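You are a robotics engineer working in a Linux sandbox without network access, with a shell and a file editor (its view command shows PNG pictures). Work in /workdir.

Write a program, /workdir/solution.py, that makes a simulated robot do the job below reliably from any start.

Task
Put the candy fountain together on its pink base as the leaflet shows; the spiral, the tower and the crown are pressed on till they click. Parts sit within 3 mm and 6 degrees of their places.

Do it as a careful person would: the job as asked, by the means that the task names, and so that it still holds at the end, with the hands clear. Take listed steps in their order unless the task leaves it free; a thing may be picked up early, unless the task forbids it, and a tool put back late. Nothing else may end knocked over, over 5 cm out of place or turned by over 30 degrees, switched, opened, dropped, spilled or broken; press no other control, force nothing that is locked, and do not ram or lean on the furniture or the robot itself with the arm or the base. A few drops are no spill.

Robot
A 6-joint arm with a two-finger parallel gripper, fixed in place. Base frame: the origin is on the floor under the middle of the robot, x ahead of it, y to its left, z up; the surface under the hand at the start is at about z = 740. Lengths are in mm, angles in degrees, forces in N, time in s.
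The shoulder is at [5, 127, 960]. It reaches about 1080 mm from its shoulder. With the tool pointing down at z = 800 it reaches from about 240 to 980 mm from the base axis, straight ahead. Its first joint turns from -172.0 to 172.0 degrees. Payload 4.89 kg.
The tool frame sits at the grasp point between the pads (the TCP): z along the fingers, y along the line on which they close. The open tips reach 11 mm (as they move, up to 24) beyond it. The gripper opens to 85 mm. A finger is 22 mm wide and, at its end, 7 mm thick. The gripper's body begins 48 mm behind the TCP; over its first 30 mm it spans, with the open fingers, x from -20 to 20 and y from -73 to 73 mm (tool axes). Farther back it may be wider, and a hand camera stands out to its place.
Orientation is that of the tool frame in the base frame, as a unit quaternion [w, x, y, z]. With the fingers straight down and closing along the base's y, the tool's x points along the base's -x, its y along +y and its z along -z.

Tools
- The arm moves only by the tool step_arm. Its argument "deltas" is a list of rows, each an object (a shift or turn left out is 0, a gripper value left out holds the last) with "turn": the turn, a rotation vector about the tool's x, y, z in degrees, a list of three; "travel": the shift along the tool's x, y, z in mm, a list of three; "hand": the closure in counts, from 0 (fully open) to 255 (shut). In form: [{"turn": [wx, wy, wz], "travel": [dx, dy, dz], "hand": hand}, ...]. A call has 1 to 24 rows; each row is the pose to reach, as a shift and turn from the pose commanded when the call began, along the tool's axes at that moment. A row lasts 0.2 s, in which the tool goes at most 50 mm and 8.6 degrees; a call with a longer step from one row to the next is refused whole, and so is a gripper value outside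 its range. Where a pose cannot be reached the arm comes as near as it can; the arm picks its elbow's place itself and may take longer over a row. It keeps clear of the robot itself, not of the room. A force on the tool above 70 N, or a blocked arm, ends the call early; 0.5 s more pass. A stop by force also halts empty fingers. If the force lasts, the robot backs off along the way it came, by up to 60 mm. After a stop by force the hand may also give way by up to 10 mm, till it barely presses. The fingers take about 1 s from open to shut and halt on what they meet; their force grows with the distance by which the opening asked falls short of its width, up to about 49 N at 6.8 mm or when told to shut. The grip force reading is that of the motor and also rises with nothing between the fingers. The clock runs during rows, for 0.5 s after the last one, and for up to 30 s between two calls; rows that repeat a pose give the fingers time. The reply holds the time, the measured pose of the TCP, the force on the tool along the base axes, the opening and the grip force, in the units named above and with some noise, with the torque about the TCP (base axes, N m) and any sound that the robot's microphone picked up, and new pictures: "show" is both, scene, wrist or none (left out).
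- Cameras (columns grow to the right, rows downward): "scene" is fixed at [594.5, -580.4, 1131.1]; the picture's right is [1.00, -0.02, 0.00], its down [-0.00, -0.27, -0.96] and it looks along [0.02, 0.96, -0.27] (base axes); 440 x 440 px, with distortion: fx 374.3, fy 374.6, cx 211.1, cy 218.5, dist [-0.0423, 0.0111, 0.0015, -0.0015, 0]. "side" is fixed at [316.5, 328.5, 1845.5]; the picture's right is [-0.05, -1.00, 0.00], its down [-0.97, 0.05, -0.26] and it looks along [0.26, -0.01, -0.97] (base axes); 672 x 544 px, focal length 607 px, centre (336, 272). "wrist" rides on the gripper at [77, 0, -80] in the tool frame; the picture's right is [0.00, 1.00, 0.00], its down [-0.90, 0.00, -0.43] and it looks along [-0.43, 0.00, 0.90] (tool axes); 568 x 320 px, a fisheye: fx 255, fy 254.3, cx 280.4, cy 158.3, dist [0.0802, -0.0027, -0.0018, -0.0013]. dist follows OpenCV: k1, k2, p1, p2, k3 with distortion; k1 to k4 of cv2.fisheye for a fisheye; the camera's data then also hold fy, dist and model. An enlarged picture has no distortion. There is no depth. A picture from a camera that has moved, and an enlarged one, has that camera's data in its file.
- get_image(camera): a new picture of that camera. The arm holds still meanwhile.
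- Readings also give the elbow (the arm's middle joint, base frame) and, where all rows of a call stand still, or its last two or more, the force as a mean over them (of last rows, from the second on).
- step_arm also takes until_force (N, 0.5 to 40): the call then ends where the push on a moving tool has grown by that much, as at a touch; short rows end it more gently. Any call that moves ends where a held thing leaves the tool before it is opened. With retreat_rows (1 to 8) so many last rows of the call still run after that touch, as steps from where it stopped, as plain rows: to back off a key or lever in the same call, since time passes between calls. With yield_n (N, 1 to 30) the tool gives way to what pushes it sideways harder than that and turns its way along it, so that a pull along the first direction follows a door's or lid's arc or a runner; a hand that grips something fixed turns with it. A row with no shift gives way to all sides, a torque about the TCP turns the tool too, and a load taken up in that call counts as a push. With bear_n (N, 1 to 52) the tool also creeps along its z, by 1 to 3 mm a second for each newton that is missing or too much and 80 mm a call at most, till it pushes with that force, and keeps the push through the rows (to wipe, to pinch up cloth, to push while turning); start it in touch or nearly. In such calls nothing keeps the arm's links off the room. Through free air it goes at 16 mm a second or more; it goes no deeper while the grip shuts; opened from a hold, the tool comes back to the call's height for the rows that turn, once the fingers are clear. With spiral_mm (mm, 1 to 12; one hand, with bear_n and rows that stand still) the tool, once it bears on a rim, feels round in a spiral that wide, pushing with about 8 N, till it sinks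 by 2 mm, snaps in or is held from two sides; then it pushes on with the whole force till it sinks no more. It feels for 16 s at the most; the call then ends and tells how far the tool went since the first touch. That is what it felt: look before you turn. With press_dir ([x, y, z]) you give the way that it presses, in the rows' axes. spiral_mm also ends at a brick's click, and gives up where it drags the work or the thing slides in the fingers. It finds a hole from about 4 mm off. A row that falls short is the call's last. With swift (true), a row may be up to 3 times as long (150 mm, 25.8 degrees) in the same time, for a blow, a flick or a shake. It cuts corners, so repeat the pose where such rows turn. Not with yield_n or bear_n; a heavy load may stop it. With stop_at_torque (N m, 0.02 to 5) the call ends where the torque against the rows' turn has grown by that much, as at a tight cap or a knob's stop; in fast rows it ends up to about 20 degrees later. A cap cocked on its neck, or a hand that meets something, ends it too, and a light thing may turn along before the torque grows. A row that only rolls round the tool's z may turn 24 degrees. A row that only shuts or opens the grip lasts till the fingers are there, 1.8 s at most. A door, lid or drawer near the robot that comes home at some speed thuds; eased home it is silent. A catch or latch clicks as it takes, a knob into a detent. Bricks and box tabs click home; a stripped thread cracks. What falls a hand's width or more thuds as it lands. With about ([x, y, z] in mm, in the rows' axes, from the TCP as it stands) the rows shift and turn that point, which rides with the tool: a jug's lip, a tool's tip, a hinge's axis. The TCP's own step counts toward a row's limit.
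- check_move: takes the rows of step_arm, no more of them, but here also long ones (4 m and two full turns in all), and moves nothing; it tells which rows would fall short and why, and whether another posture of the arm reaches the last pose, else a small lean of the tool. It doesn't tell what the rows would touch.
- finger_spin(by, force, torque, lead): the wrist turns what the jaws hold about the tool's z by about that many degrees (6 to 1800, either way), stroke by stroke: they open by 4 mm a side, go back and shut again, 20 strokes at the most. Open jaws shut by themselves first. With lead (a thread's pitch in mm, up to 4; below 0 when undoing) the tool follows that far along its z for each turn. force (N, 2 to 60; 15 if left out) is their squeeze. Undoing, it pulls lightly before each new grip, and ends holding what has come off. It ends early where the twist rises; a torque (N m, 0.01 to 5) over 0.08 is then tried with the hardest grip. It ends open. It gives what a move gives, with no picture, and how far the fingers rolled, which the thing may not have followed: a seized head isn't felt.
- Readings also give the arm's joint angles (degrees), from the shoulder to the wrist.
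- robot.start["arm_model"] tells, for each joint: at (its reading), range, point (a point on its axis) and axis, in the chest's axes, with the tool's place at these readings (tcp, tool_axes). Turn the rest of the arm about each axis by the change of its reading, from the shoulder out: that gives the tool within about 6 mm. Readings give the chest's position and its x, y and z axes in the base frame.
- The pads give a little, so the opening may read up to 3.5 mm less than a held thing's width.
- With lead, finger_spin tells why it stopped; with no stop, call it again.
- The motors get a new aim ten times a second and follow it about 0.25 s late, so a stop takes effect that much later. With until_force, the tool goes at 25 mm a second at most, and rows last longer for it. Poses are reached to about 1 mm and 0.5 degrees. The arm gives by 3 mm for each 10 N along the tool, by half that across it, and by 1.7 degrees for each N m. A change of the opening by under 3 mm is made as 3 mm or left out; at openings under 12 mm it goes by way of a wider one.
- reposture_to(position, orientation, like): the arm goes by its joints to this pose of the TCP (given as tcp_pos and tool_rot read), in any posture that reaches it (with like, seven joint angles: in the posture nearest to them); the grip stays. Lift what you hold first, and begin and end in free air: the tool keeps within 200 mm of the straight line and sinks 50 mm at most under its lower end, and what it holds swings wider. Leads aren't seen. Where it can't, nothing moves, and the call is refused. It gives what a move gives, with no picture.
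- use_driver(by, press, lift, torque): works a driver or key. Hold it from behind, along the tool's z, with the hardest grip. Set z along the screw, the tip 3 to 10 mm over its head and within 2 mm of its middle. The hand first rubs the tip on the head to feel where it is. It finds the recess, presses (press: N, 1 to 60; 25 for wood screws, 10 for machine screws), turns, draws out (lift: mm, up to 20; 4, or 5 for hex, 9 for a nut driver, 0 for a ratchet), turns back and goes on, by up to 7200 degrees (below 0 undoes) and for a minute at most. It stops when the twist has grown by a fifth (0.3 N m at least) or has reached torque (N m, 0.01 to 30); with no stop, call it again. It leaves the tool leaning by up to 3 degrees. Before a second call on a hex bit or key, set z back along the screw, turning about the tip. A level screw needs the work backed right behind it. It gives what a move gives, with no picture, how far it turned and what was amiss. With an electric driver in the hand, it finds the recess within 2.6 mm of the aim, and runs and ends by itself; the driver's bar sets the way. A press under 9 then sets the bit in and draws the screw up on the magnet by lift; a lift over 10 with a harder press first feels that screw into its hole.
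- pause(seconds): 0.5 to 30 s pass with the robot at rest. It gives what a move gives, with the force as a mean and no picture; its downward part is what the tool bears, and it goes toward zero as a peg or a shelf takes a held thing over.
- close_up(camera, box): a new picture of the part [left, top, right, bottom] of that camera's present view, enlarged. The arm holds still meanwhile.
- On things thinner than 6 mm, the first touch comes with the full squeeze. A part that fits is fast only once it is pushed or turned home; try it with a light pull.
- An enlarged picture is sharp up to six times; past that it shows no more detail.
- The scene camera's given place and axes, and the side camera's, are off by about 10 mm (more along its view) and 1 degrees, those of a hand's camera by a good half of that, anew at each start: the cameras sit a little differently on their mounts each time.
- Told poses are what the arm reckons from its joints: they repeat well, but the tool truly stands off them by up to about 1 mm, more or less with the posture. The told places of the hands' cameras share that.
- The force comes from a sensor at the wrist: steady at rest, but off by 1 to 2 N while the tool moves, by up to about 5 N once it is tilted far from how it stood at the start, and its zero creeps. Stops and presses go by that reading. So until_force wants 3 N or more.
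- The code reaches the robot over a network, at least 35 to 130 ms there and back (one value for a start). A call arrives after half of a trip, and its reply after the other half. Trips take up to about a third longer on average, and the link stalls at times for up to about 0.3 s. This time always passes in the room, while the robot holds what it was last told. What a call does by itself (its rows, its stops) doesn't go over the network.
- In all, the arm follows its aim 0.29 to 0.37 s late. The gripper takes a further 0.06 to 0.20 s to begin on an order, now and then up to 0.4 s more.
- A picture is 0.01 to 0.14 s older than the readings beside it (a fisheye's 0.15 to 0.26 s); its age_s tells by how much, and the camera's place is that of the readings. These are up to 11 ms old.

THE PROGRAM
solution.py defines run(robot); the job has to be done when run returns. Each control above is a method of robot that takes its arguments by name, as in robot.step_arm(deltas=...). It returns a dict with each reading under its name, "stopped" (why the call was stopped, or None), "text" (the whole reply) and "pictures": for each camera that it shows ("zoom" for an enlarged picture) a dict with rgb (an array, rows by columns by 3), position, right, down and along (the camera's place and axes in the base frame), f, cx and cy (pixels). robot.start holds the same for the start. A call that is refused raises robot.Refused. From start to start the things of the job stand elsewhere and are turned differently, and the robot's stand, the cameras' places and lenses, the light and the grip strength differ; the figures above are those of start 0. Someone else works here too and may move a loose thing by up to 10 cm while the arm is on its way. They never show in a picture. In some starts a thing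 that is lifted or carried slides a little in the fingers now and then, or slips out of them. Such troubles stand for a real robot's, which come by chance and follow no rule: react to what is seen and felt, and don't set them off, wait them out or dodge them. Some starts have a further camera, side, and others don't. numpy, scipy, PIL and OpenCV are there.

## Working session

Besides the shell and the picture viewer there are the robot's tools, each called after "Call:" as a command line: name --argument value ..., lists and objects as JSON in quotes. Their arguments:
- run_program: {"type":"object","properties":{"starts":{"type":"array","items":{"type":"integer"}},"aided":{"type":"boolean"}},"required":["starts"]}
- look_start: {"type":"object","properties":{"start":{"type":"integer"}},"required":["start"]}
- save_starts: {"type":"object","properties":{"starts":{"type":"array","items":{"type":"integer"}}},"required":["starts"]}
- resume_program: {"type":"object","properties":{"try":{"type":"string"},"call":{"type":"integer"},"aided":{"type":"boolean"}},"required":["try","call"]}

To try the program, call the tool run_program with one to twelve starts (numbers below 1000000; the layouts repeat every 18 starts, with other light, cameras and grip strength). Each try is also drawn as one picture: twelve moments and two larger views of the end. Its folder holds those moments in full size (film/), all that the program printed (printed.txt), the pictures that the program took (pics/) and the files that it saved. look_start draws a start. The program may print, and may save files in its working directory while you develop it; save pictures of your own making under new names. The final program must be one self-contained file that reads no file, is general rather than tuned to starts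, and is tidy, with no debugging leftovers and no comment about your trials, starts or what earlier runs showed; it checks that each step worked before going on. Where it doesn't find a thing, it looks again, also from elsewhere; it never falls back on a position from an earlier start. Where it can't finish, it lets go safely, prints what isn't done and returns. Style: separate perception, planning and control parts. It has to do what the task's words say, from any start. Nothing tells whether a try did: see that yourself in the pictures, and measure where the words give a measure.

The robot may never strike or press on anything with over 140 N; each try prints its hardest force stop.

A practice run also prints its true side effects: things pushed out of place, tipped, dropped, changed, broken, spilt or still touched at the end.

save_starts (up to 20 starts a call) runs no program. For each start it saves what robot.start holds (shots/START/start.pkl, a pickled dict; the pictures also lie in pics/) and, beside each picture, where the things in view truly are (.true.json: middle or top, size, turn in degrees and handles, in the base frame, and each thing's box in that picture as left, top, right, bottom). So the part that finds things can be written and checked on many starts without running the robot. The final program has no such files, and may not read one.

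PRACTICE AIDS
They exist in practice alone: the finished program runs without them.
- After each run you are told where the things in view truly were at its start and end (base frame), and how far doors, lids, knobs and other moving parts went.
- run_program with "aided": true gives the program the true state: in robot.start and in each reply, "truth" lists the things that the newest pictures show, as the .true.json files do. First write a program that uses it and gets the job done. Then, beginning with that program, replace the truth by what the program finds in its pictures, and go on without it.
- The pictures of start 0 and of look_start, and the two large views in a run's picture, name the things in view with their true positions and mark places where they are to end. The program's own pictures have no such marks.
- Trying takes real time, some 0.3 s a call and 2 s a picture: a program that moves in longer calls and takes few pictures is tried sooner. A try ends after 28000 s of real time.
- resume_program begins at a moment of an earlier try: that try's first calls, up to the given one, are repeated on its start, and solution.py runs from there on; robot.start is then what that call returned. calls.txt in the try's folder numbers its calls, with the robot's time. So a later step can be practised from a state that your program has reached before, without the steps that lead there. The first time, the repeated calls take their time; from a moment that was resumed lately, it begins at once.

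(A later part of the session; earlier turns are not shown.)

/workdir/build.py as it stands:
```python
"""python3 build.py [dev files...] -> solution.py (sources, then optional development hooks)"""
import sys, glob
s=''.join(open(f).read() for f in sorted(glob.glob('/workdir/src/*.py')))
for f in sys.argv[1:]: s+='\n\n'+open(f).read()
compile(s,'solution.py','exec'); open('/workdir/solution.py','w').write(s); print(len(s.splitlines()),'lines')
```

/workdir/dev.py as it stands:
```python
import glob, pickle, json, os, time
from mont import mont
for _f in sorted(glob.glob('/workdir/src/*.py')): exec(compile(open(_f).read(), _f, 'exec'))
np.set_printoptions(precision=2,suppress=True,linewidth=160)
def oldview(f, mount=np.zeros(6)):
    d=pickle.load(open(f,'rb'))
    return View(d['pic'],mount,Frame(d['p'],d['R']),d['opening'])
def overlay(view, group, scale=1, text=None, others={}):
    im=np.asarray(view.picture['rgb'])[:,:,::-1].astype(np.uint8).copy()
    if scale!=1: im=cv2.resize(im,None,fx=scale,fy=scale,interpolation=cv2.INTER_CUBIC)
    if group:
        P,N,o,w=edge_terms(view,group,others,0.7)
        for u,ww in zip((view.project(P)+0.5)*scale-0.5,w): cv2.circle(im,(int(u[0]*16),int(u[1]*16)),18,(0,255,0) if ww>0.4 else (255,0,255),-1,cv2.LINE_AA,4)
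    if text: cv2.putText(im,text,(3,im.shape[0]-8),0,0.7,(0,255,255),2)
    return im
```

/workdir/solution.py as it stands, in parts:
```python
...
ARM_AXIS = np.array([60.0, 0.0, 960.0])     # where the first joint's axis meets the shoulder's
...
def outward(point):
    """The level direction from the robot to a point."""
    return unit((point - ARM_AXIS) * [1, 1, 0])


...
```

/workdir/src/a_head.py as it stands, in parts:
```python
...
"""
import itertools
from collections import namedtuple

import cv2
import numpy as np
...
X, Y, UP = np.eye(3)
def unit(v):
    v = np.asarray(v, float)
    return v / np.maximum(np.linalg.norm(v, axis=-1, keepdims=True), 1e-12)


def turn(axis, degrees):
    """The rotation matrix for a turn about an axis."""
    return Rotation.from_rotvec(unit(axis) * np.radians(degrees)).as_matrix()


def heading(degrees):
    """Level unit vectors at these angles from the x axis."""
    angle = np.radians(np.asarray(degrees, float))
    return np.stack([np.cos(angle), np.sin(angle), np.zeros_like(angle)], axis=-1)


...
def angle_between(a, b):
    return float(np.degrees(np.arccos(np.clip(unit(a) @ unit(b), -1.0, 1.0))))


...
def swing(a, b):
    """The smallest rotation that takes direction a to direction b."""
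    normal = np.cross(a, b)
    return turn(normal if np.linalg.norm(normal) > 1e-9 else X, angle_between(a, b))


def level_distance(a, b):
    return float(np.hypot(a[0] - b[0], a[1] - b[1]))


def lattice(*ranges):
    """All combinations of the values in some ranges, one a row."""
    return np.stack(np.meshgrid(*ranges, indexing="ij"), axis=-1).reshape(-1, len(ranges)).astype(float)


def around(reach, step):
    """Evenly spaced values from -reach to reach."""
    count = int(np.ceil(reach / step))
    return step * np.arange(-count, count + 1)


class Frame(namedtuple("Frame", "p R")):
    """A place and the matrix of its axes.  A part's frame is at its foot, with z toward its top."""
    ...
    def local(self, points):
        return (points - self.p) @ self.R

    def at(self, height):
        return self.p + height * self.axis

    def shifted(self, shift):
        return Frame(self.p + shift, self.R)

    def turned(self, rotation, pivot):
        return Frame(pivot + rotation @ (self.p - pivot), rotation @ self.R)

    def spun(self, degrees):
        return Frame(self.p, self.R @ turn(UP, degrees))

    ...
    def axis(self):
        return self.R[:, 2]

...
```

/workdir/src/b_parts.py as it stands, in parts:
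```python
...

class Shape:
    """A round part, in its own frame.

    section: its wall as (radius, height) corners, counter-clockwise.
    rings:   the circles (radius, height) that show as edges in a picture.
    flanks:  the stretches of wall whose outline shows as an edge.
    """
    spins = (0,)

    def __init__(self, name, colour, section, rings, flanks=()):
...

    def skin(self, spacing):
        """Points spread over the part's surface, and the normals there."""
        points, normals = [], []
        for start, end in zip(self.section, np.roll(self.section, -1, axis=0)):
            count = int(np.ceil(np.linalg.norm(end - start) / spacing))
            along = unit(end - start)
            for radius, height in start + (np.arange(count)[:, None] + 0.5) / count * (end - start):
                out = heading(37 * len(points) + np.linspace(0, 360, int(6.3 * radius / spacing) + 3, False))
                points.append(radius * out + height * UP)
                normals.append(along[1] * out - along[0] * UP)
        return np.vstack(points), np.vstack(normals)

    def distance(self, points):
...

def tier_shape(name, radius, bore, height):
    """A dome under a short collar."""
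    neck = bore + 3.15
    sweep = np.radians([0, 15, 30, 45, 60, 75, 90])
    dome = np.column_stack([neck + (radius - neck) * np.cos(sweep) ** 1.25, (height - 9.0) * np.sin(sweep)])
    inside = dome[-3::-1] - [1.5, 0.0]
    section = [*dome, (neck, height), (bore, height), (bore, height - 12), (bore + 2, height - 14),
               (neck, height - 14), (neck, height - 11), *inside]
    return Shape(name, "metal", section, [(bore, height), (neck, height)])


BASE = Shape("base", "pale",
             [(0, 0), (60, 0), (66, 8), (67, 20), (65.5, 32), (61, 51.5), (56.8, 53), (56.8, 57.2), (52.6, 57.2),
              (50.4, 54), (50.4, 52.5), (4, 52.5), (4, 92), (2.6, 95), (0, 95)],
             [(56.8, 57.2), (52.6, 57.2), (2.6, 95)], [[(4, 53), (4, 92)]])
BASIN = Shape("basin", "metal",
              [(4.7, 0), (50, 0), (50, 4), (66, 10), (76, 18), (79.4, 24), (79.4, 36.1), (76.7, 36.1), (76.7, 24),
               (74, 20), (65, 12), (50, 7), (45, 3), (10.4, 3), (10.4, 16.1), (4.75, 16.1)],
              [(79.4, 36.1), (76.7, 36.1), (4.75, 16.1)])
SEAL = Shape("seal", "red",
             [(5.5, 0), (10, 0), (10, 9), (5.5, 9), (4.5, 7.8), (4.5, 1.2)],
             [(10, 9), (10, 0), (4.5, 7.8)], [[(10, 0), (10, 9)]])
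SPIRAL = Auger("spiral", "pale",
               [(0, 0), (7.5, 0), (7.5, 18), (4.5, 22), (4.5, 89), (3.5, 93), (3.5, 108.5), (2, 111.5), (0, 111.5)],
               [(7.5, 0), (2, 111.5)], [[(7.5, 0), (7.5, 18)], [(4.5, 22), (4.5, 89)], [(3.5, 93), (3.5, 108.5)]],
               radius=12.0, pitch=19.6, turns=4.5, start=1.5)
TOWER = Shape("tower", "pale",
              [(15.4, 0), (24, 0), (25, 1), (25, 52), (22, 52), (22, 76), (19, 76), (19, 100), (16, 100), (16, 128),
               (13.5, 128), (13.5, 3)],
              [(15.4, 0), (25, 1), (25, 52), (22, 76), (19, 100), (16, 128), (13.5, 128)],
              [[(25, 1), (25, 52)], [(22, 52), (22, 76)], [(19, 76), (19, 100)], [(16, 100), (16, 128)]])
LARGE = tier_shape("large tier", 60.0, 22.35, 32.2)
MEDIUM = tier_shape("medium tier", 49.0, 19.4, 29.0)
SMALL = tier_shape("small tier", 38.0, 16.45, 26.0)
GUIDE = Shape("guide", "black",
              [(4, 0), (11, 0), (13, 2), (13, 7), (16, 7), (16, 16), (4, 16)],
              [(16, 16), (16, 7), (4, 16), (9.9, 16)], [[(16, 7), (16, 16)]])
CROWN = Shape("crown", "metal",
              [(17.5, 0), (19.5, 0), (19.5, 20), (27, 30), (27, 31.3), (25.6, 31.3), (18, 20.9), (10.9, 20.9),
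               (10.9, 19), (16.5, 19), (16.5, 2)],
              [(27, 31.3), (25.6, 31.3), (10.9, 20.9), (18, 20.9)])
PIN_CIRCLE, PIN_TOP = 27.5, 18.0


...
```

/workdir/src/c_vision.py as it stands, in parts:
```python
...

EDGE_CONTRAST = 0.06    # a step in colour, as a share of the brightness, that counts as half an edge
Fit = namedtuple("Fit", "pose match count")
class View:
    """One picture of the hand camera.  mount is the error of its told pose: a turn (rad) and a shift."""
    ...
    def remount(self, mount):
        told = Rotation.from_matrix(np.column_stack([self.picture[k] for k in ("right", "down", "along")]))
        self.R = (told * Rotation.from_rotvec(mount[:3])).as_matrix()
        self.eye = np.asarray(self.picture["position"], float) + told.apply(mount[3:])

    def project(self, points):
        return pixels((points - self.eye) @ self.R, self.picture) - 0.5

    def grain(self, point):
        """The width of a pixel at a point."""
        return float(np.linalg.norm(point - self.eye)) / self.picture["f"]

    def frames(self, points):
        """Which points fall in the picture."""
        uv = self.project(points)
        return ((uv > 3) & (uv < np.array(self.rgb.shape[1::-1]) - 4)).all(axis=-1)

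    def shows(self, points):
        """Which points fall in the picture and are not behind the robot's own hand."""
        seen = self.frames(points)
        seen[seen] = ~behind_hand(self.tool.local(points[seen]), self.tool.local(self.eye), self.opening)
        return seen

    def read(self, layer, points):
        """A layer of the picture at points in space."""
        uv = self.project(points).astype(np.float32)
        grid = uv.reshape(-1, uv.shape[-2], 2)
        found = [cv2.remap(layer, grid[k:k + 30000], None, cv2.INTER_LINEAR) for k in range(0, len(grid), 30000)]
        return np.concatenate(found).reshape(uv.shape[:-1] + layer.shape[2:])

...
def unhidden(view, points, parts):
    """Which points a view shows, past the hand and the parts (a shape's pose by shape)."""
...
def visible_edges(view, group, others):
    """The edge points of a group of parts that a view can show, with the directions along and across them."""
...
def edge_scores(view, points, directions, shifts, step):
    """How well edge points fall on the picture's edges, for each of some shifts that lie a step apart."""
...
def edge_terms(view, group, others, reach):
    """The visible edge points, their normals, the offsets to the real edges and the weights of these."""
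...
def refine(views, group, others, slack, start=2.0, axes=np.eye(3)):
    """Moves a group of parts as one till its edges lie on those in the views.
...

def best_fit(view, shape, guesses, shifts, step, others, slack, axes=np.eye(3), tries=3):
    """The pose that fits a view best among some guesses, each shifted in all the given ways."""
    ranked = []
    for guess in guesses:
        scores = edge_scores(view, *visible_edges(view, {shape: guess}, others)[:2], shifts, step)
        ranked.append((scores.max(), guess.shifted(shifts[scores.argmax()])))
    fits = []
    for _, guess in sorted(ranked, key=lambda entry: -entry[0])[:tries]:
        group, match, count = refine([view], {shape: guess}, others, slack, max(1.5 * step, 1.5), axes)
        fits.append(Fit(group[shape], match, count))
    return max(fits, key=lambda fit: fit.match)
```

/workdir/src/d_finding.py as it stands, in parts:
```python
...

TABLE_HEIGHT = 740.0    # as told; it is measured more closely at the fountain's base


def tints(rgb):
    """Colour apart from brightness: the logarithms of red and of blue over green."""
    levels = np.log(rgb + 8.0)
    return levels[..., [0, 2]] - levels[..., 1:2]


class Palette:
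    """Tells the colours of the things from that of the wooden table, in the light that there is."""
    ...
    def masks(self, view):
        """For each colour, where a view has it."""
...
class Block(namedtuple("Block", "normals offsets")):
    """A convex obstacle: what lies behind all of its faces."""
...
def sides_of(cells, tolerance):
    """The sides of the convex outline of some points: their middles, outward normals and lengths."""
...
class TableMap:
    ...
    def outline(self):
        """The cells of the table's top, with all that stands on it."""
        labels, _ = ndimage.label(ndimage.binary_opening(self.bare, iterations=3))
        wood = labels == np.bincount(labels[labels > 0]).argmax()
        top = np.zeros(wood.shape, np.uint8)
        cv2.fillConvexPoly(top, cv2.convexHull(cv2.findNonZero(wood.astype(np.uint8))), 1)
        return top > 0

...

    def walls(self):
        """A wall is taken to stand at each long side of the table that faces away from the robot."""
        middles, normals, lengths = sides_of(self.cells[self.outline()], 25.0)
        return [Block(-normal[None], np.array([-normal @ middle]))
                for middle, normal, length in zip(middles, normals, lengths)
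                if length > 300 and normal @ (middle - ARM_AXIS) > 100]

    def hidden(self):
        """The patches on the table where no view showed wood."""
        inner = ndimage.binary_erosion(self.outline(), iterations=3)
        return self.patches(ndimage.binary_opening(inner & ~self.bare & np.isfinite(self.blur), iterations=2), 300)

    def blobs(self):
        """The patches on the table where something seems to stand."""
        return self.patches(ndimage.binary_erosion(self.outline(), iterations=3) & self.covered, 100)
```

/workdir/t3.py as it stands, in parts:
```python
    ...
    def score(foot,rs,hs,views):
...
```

View /workdir/view/a.png

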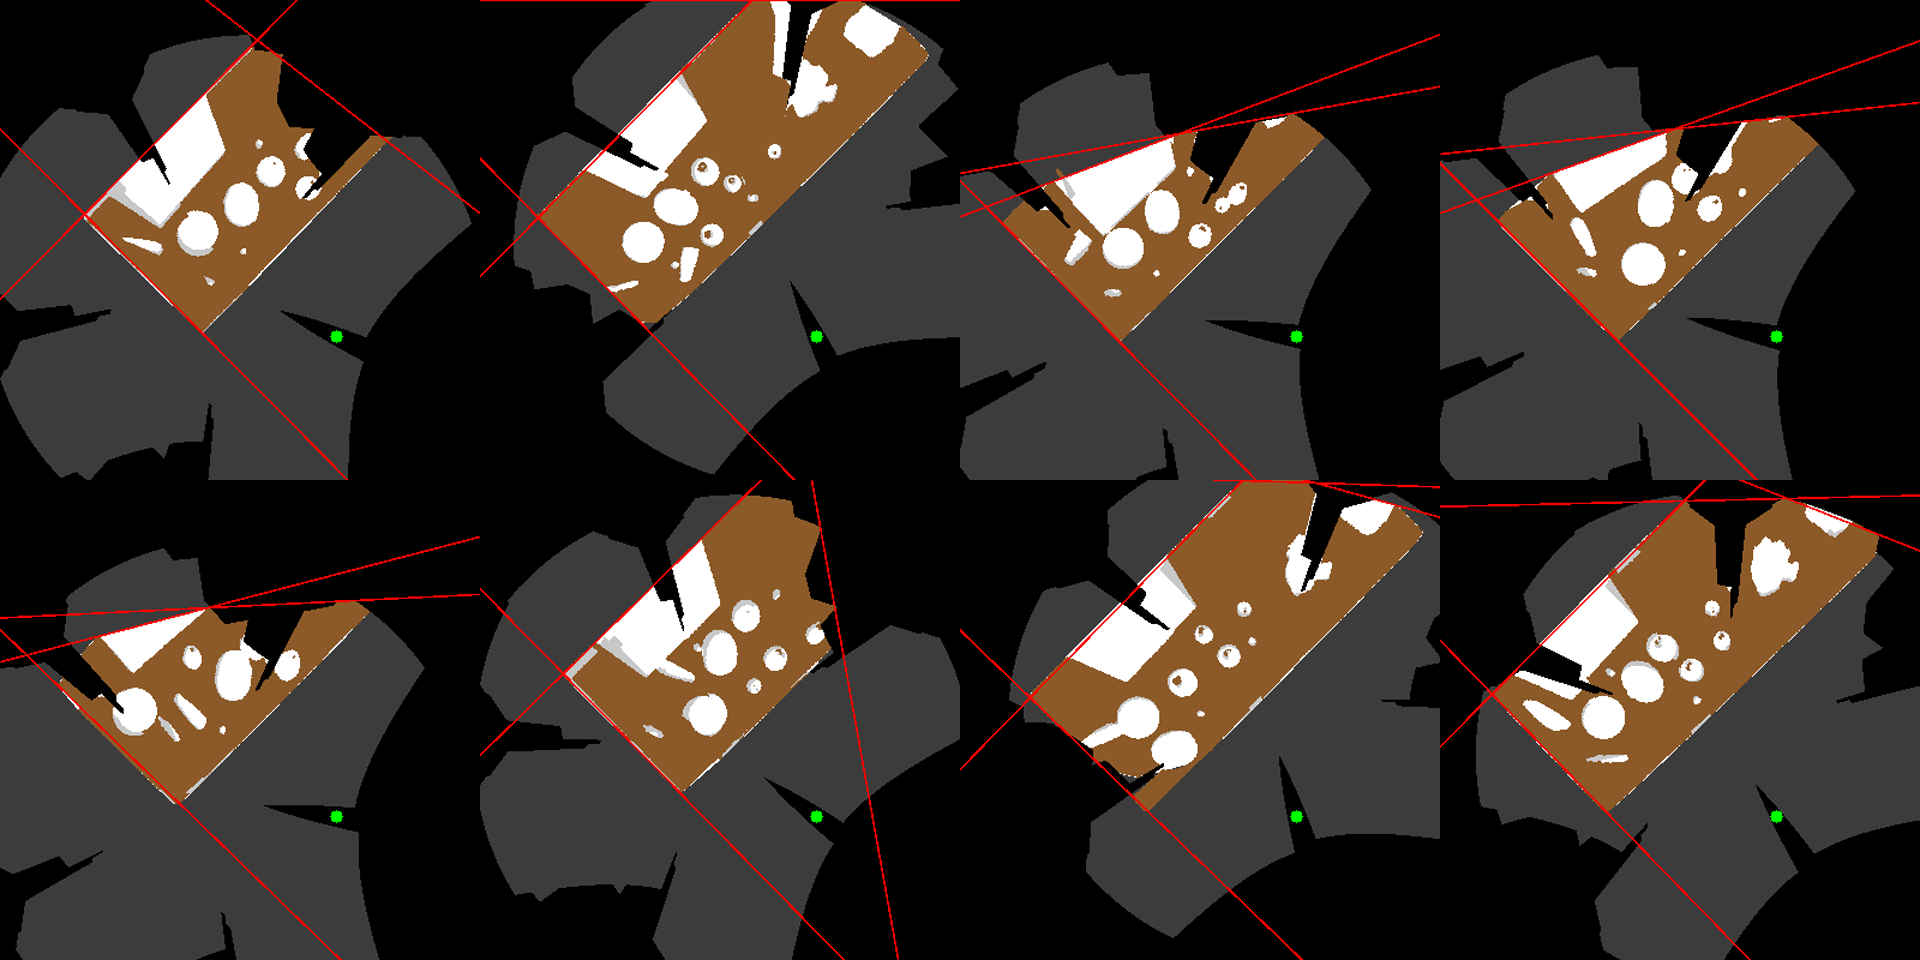

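```bash
cd /workdir
python3 - <<'E'
s=open('src/b_parts.py').read()
s=s.replace('''    def skin(self, spacing):
        """Points spread over the part's surface, and the normals there."""
        points, normals = [], []
        for start, end in zip(self.section, np.roll(self.section, -1, axis=0)):
            count = int(np.ceil(np.linalg.norm(end - start) / spacing))
            along = unit(end - start)
            for radius, height in start + (np.arange(count)[:, None] + 0.5) / count * (end - start):
                out = heading(37 * len(points) + np.linspace(0, 360, int(6.3 * radius / spacing) + 3, False))
                points.append(radius * out + height * UP)
                normals.append(along[1] * out - along[0] * UP)
        return np.vstack(points), np.vstack(normals)
''','''    @cached_property
    def skin(self):
        """Points spread over the part's surface, and the normals there."""
        return revolved(self.section, self.size / 6, 0.5)

    @cached_property
    def bulk(self):
        """Points on the part's convex hull."""
        return revolved(convex_outline(self.envelope), 16.0, 0.0)[0]

    @cached_property
    def rests(self):
        """The ways in which the part can rest on a top, as poses with its middle over the origin."""
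        weight = self.skin[0][:, 2].mean()
        corners = convex_outline(np.vstack([self.envelope, self.envelope * [-1, 1]]))
        poses = []
        for start, end in zip(corners, np.roll(corners, -1, axis=0)):
            along, length = unit(end - start), np.linalg.norm(end - start)
            if along[1] >= 0 and length > 6 and -4 < ([0, weight] - start) @ along < length + 4:
                rotation = swing(along[1] * X - along[0] * UP, -UP)
                lift = start @ [along[1], -along[0]]
                poses.append(Frame(lift * UP - rotation[:, 2] * [1, 1, 0] * self.height / 2, rotation))
        return sorted(poses, key=lambda pose: pose.tilt)
''')
s=s.replace('''class Shape:
''','''def convex_outline(corners):
    """The convex hull of some points in a plane, counter-clockwise."""
    return corners[cv2.convexHull(corners.astype(np.float32), returnPoints=False)[:, 0]]


def revolved(outline, spacing, phase):
    """Points and normals on the surface that a (radius, height) outline sweeps round the z axis."""
    points, normals = [], []
    for start, end in zip(outline, np.roll(outline, -1, axis=0)):
        count, along = int(np.ceil(np.linalg.norm(end - start) / spacing)), unit(end - start)
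        for radius, height in start + (np.arange(count)[:, None] + phase) / count * (end - start):
            out = heading(37 * len(points) + np.linspace(0, 360, int(6.3 * radius / spacing) + 3, False))
            points.append(radius * out + height * UP)
            normals.append(along[1] * out - along[0] * UP)
    return np.vstack(points), np.vstack(normals)


class Shape:
''',1)
s=s.replace('''def tier_shape(''','''class Bowl(Shape):
    """A round part with three pins on its floor, one of them on its x axis."""
    PIN_CIRCLE, PIN_RADIUS, PIN_TOP = 27.5, 2.5, 18.0

    def distance(self, points):
        pins = self.PIN_CIRCLE * heading([0, 120, 240])
        beside = np.linalg.norm((points[:, None] - pins)[..., :2], axis=2).min(axis=1) - self.PIN_RADIUS
        beyond = np.maximum(points[:, 2] - self.PIN_TOP, -points[:, 2])
        return np.minimum(super().distance(points), np.maximum(beside, beyond))


def tier_shape(''')
s=s.replace('BASIN = Shape("basin", "metal",\n              [','BASIN = Bowl("basin", "metal",\n             [').replace("               (74, 20), (65, 12)","              (74, 20), (65, 12)").replace("              [(79.4, 36.1), (76.7, 36.1), (4.75","             [(79.4, 36.1), (76.7, 36.1), (4.75")
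s=s.replace('PIN_CIRCLE, PIN_TOP = 27.5, 18.0\n','''PEG = Shape("drying peg", None, [(0, 0), (43, 0), (43, 12), (4, 12), (4, 26), (0, 26)], ())
PEG_TOP = 12.0
BASE.envelope = np.vstack([[(0, 0), (82, 0), (82, 40)], BASE.section[5:]])      # with room for its knob
''')
open('src/b_parts.py','w').write(s)
s=open('src/a_head.py').read()
s=s.replace("import itertools\nfrom collections import namedtuple\n","from collections import namedtuple\nfrom functools import cached_property, lru_cache\n")
s=s.replace('''    return turn(normal if np.linalg.norm(normal) > 1e-9 else X, angle_between(a, b))''','''    return turn(normal if np.linalg.norm(normal) > 1e-9 else Y, angle_between(a, b))''')
open('src/a_head.py','w').write(s)

s=open('src/c_vision.py').read()
s=s.replace('''        uv = self.project(points)
        return ((uv > 3) & (uv < np.array(self.rgb.shape[1::-1]) - 4)).all(axis=-1)
''','''        uv = self.project(points)
        inside = ((uv > 3) & (uv < np.array(self.rgb.shape[1::-1]) - 4)).all(axis=-1)
        return inside & (unit(points - self.eye) @ self.R[:, 2] > 0.5)
''')
s=s.replace('''def best_fit(view, shape, guesses, shifts, step, others, slack, axes=np.eye(3), tries=3):
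    """The pose that fits a view best among some guesses, each shifted in all the given ways."""
    ranked = []
    for guess in guesses:
        scores = edge_scores(view, *visible_edges(view, {shape: guess}, others)[:2], shifts, step)
        ranked.append((scores.max(), guess.shifted(shifts[scores.argmax()])))
    fits = []
    for _, guess in sorted(ranked, key=lambda entry: -entry[0])[:tries]:
        group, match, count = refine([view], {shape: guess}, others, slack, max(1.5 * step, 1.5), axes)
        fits.append(Fit(group[shape], match, count))
    return max(fits, key=lambda fit: fit.match)
''','''def best_shift(view, group, others, shifts, step):
    """The shift that lays a group's edges best on a view's, after its score."""
    points, directions, _ = visible_edges(view, group, others)
    thinning = len(points) // 100 + 1
    scores = edge_scores(view, points[::thinning], directions[::thinning], shifts, step)
    return scores.max(), shifts[scores.argmax()]


def sight_shifts(view, point, across, along, step):
    """A grid of shifts that reaches so far across and along the line of sight to a point."""
    return lattice(around(across, step), around(across, step), around(along, 4 * step)) @ swing(UP, point - view.eye).T


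def best_fit(view, shape, guesses, shifts, step, others, slack, axes=np.eye(3)):
    """The pose that fits a view best among some guesses, each shifted in all the given ways."""
    ranked = [(*best_shift(view, {shape: guess}, others, shifts, step), guess) for guess in guesses]
    fits = []
    for _, shift, guess in sorted(ranked, key=lambda entry: -entry[0])[:3]:
        group, match, count = refine([view], {shape: guess.shifted(shift)}, others, slack, 1.5 * step + 0.5, axes)
        fits.append(Fit(group[shape], match, count))
    return max(fits, key=lambda fit: fit.match)


def calibrate(views, shape, pose):
    """Finds the camera's mount, and the place of an upright part, from views of it from several sides."""
    mount, first = np.zeros(6), pose.p
    doubt = np.r_[np.radians([1.0] * 3), [8.0] * 3, 20.0, 20.0, 1.5]
    for search in (16.0, 3.0, 2.0):
        normal = np.diag(doubt ** -2.0)
        pull = -np.r_[mount, pose.p - [*first[:2], TABLE_HEIGHT]] / doubt ** 2
        misses = []
        for view in views:
            shifts = sight_shifts(view, pose.p, search, search, 1.0)
            fit = best_fit(view, shape, [pose], shifts, 1.0, {}, np.array([5, 5, 5, 1.0, 1.0, 0.01]))
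            if fit.match > 0.55:
                points, normals, offsets, weights = edge_terms(view, {shape: fit.pose}, {}, 0.7)
                offsets = offsets + ((points - pose.points(fit.pose.local(points))) * normals).sum(axis=1)
                rows = np.hstack([-np.cross(points - view.eye, normals) @ view.R, -normals @ view.R, normals])
                weighted = rows.T * weights * 60.0 / weights.sum()
                normal, pull = normal + weighted @ rows, pull + weighted @ offsets
                misses.append(np.sqrt(np.average(offsets ** 2, weights=weights)))
        change = np.linalg.solve(normal, pull)
        mount, pose = mount + change[:6], pose.shifted(change[6:])
        for view in views:
            view.remount(mount)
    return mount, pose, misses


def pin_spin(view, bowl, pose):
    """The turn of a bowl that puts its pins where a view shows them."""
    angles = np.arange(0, 360, 2)
    points = pose.points(bowl.PIN_CIRCLE * heading(angles)[:, None] + np.arange(6, 17, 2)[:, None] * UP)
    grey = view.rgb.mean(axis=2)
    blur = 1.0 / view.grain(pose.p)
    detail = np.abs(cv2.GaussianBlur(grey, (0, 0), 0.6 * blur) - cv2.GaussianBlur(grey, (0, 0), 2.0 * blur))
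    shown = view.shows(points.reshape(-1, 3)).reshape(points.shape[:2])
    strength = (np.sqrt(view.read(detail, points)) * shown).sum(axis=1).reshape(3, -1).sum(axis=0)
    strength /= np.maximum(shown.sum(axis=1).reshape(3, -1).sum(axis=0), 1)
    return float(angles[ndimage.gaussian_filter1d(strength, 2.0, mode="wrap").argmax()])
''')
s=s.replace('''EDGE_CONTRAST = 0.06 ''','''TABLE_HEIGHT = 740.0    # as told; it is measured more closely at the fountain's base
EDGE_CONTRAST = 0.06 ''')
open('src/c_vision.py','w').write(s)

s=open('src/d_finding.py').read()
s=s.replace('''TABLE_HEIGHT = 740.0    # as told; it is measured more closely at the fountain's base


''','')
i=s.index('    def walls(self):')
s=s[:i]+'''    def walls(self):
        """A wall is taken to stand at each long side of the table that faces away from the robot."""
        seen = self.cells[np.isfinite(self.blur)]
        return [Block(-normal[None], np.array([SAFETY - normal @ middle]))
                for middle, normal, length in zip(*sides_of(self.cells[self.outline()], 25.0))
                if length > 300 and normal @ (middle - ARM_AXIS) > 100
                and np.linalg.norm(seen - middle - 60 * normal, axis=1).min() < 30]

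    def apart_from(self, parts, margin):
        """The cells within the table's outline that are not under or close by these parts."""
        free = ndimage.binary_erosion(self.outline(), iterations=3)
        for shape, pose in parts.items():
            near = free & (np.linalg.norm(self.cells - pose.at(shape.height / 2), axis=2) < 2 * shape.size + margin)
            shadow = cv2.convexHull(pose.points(shape.bulk)[:, :2].astype(np.float32))
            free[near] = [cv2.pointPolygonTest(shadow, cell[:2].tolist(), True) < -margin for cell in self.cells[near]]
        return free

    def clutter(self, parts):
        """Blocks for what else stands on the table.  The largest is the leaflet, which is tall and leans back."""
        hidden = self.apart_from(parts, 12.0) & ~self.bare & np.isfinite(self.blur)
        patches = self.patches(ndimage.binary_opening(hidden, iterations=3), 3000)
        blocks = []
        for cells in patches:
            middles, normals, lengths = sides_of(cells, 12.0)
            height = 0.4 * self.CELL * np.sqrt(len(cells))
            if len(cells) == max(map(len, patches)) and len(cells) * self.CELL ** 2 > 35000:
                front = np.argmax(lengths * -(normals @ outward(cells.mean(axis=0))))
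                height, normals[front] = 275.0, unit(normals[front] + 0.48 * UP)
            offsets = np.r_[(normals * middles).sum(axis=1) + SAFETY, TABLE_HEIGHT + height]
            blocks.append(Block(np.vstack([normals, UP]), offsets))
        return blocks

    def next_blob(self, parts, visited):
        """The place on the table, not yet looked at closely, where a missing part most likely stands."""
        open_cells = self.apart_from(parts, 15.0) & self.covered
        open_cells &= np.linalg.norm((self.cells - ARM_AXIS)[..., :2], axis=2) < 1150
        places = []
        for cells in self.patches(open_cells, 100):
            large = np.ptp(cells, axis=0).max() > 220
            for place in visited:
                cells = cells[np.linalg.norm(cells - place, axis=1) > 65]
            if len(cells) * self.CELL ** 2 >= 100:
                nearest = cells[np.linalg.norm(cells - ARM_AXIS, axis=1).argmin()]
                place = cells[np.linalg.norm(cells - nearest, axis=1) < (90 if large else 180)].mean(axis=0)
                places.append((level_distance(place, ARM_AXIS) + 300 * large, place))
        return min(places, key=lambda entry: entry[0])[1] if places else None

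    def open_places(self, radius):
        """Places on a coarse grid with nothing but bare wood within a radius."""
        room = ndimage.distance_transform_edt(self.outline() & self.bare) * self.CELL
        return self.cells[::6, ::6][room[::6, ::6] > radius]


def colour_share(view, masks, shape, pose, shifts, others):
    """For each shift, the share of a part's visible surface that has the part's colour in a view."""
    points, normals = pose.points(shape.skin[0]), shape.skin[1] @ pose.R.T
    sight = unit(view.eye - points)
    facing = (normals * sight).sum(axis=1)
    mirrored = 2 * facing * normals[:, 2] - sight[:, 2]
    keep = (facing > 0.3) & (mirrored > (0.2 if shape.colour == "metal" else -1.0))     # metal may mirror the wood
    keep[keep] = unhidden(view, points[keep], {**others, shape: pose})
    if keep.sum() < 3:
        return np.zeros(len(shifts))
    points = points[keep][::keep.sum() // 24 + 1]
    return view.read(masks[shape.colour].astype(np.float32), points + shifts[:, None]).mean(axis=1)


def wood_round(view, masks, shape, pose, others):
    """The share of bare wood in the table close round a part."""
    ring = (pose.at(shape.height / 2) + (shape.size + 6) * heading(np.arange(0, 360, 10))) * [1, 1, 0]
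    ring += TABLE_HEIGHT * UP
    ring = ring[unhidden(view, ring, {**others, shape: pose})]
    return float(view.read(masks["wood"].astype(np.float32), ring).mean()) if len(ring) > 5 else 0.0


def spot(view, masks, shape, rests, place, reach, others):
    """Looks for a part that rests, in one of some ways, within some reach of a place on the table."""
    step = 2.0 if shape.size > 25 else 1.5
    shifts = lattice(around(reach, step), around(reach, step), [0.0])
    for other, pose in others.items():
        shifts = shifts[other.distance(pose.local(place + shifts + 5 * UP)) > 0.5 * shape.radius]
    ranked = []
    for rest in rests:
        for yaw in range(0, 360, 12) if 5 < rest.tilt < 175 else [0]:
            guess = Frame(place, turn(UP, yaw)) @ rest
            likely = shifts[colour_share(view, masks, shape, guess, shifts, {}) > 0.6]
            if len(likely):
                ranked.append((*best_shift(view, {shape: guess}, {}, likely, step), guess))
    fits = []
    for _, shift, guess in sorted(ranked, key=lambda entry: -entry[0])[:4]:
        guess = guess.shifted(shift)
        fit = fit_resting(view, shape, guess, 8.0 if shape.height > 100 else 3.0, 12.0, others)
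        if (fit.match > FOUND and fit.count > 30 and abs(fit.pose.p[2] - guess.p[2]) < 14
                and colour_share(view, masks, shape, fit.pose, np.zeros((1, 3)), others)[0] > 0.7
                and wood_round(view, masks, shape, fit.pose, others) > 0.35):
            fits.append(fit)
    return max(fits, key=lambda fit: fit.match, default=None)


def fit_resting(view, shape, guess, reach, depth, others):
    """Fits a part that rests about as guessed: within a reach across the line of sight and a depth along it."""
    middle, lying = guess.at(shape.height / 2), 5 < guess.tilt < 175
    guesses = [guess.spun(spin).turned(turn(UP, yaw), middle)
               for spin in shape.spins for yaw in ((-5, 0, 5) if lying else (0,))]
    slack = np.array([5.0, 5.0, 0.4 * depth + 0.3, 0.7, 0.7, 8.0])
    return best_fit(view, shape, guesses, sight_shifts(view, middle, reach, depth, 1.0), 1.0, others, slack)
'''
s=s.replace('''def tints(rgb):''','''FOUND = 0.58    # the share of a part's edges that must show for it to count as found
SAFETY = 8.0    # how much obstacles are grown for the map's errors


def tints(rgb):''')
open('src/d_finding.py','w').write(s)
E
cat > t8.py <<'E'
from dev import *
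for sh in (BASIN,SEAL,SPIRAL,TOWER,LARGE,SMALL,GUIDE,CROWN): print(sh.name,len(sh.skin[0]),len(sh.bulk),[(round(r.tilt),r.p.round(1).tolist()) for r in sh.rests])
V=[oldview(f) for f in sorted(glob.glob('runs/014_start0/base_?.pkl'))]
t=time.time(); m,p,miss=calibrate(V,BASE,Frame(np.array([590,380,740.]),np.eye(3))); print(np.degrees(m[:3]),m[3:],p.p,np.array(miss),time.time()-t)
m=np.load('mount14.npy'); print(np.degrees(m[:3]),m[3:])
for f in sorted(glob.glob('runs/014_start0/basin_?.pkl')): print(pin_spin(oldview(f,m),BASIN,Frame(np.array([479.9,559,740.]),np.eye(3))),end=' ')
pal=Palette([View(p,np.zeros(6),Frame(*fr),o) for p,fr,o in pickle.load(open('runs/015_start18/pano.pkl','rb'))])
pal=Palette([oldview(f) for f in glob.glob('runs/014_start0/*_1.pkl')]); print(pal.wood,pal.grey)
ALL=[BASE,BASIN,LARGE,MEDIUM,SMALL,TOWER,CROWN,SPIRAL,GUIDE,SEAL]
for k in ['base_4','basin_3','large_4','medium_4','small_4','crown_4','guide_4','seal_4','spiral_4','tower_3']:
    v=oldview(f'runs/014_start0/{k}.pkl'); c=np.array(json.load(open(f'runs/014_start0/{k}.truth'))[0]['centre']); masks=pal.masks(v); out=[]; t=time.time()
    for sh in ALL:
        rests=[sh.rests[0].shifted(PEG_TOP*UP)] if sh is SPIRAL else sh.rests[:2] if sh is TOWER else sh.rests[:1]
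        f=spot(v,masks,sh,rests,np.r_[c[:2]+[10,-10],740],60,{})
        if f: out.append((sh.name,round(f.match,2),(f.pose.at(sh.height/2)-c).round().tolist()))
    print(k,out,round(time.time()-t,1))
E
python3 t8.py
```

```text
basin 560 320 [(0, [0.0, 0.0, 0.0]), (180, [-0.0, 0.0, 36.1])]
seal 471 30 [(0, [0.0, 0.0, 0.0]), (90, [-4.5, 0.0, 10.0]), (180, [-0.0, 0.0, 9.0])]
spiral 123 86 [(0, [0.0, 0.0, 0.0]), (90, [-55.8, 0.0, 12.0])]
tower 398 205 [(0, [0.0, 0.0, 0.0]), (97, [-63.6, 0.0, 30.9]), (180, [-0.0, 0.0, 128.0])]
large tier 521 225 [(0, [0.0, 0.0, 0.0]), (180, [-0.0, 0.0, 32.2])]
small tier 538 131 [(0, [0.0, 0.0, 0.0]), (131, [-9.8, 0.0, 31.9]), (180, [-0.0, 0.0, 26.0])]
guide 538 41 [(0, [0.0, 0.0, 0.0]), (90, [-8.0, 0.0, 16.0]), (180, [-0.0, 0.0, 16.0])]
crown 583 111 [(0, [0.0, 0.0, 0.0]), (76, [-15.2, 0.0, 18.9]), (180, [-0.0, 0.0, 31.3])]
[-0.98  0.27 -0.2 ] [ 5.02 -5.68  0.21] [585.82 384.49 740.35] [0.13 0.16 0.16 0.1  0.18 0.15 0.11 0.12] 0.9635500907897949
[-0.97  0.31 -0.16] [ 4.9  -5.79  0.4 ]
66.0 66.0 68.0 66.0 68.0 [ 0.28 -0.35] [ 0.02 -0.04]
base_4 [('base', 0.79, [9.0, -1.0, 1.0])] 0.9
basin_3 [('basin', 0.94, [2.0, -7.0, 1.0])] 1.0
large_4 [('large tier', 0.69, [5.0, -4.0, 1.0])] 0.7
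medium_4 [('medium tier', 0.72, [5.0, -5.0, 1.0]), ('small tier', 0.58, [6.0, -5.0, -1.0])] 0.7
small_4 [('small tier', 0.79, [5.0, -5.0, -0.0])] 0.4
crown_4 [('crown', 0.87, [5.0, -5.0, 0.0])] 0.6
guide_4 [('guide', 0.87, [5.0, -3.0, -1.0])] 0.2
seal_4 [('seal', 0.93, [7.0, -1.0, 1.0])] 0.4
spiral_4 [('spiral', 0.73, [7.0, -1.0, 4.0])] 0.3
tower_3 [] 0.7
```

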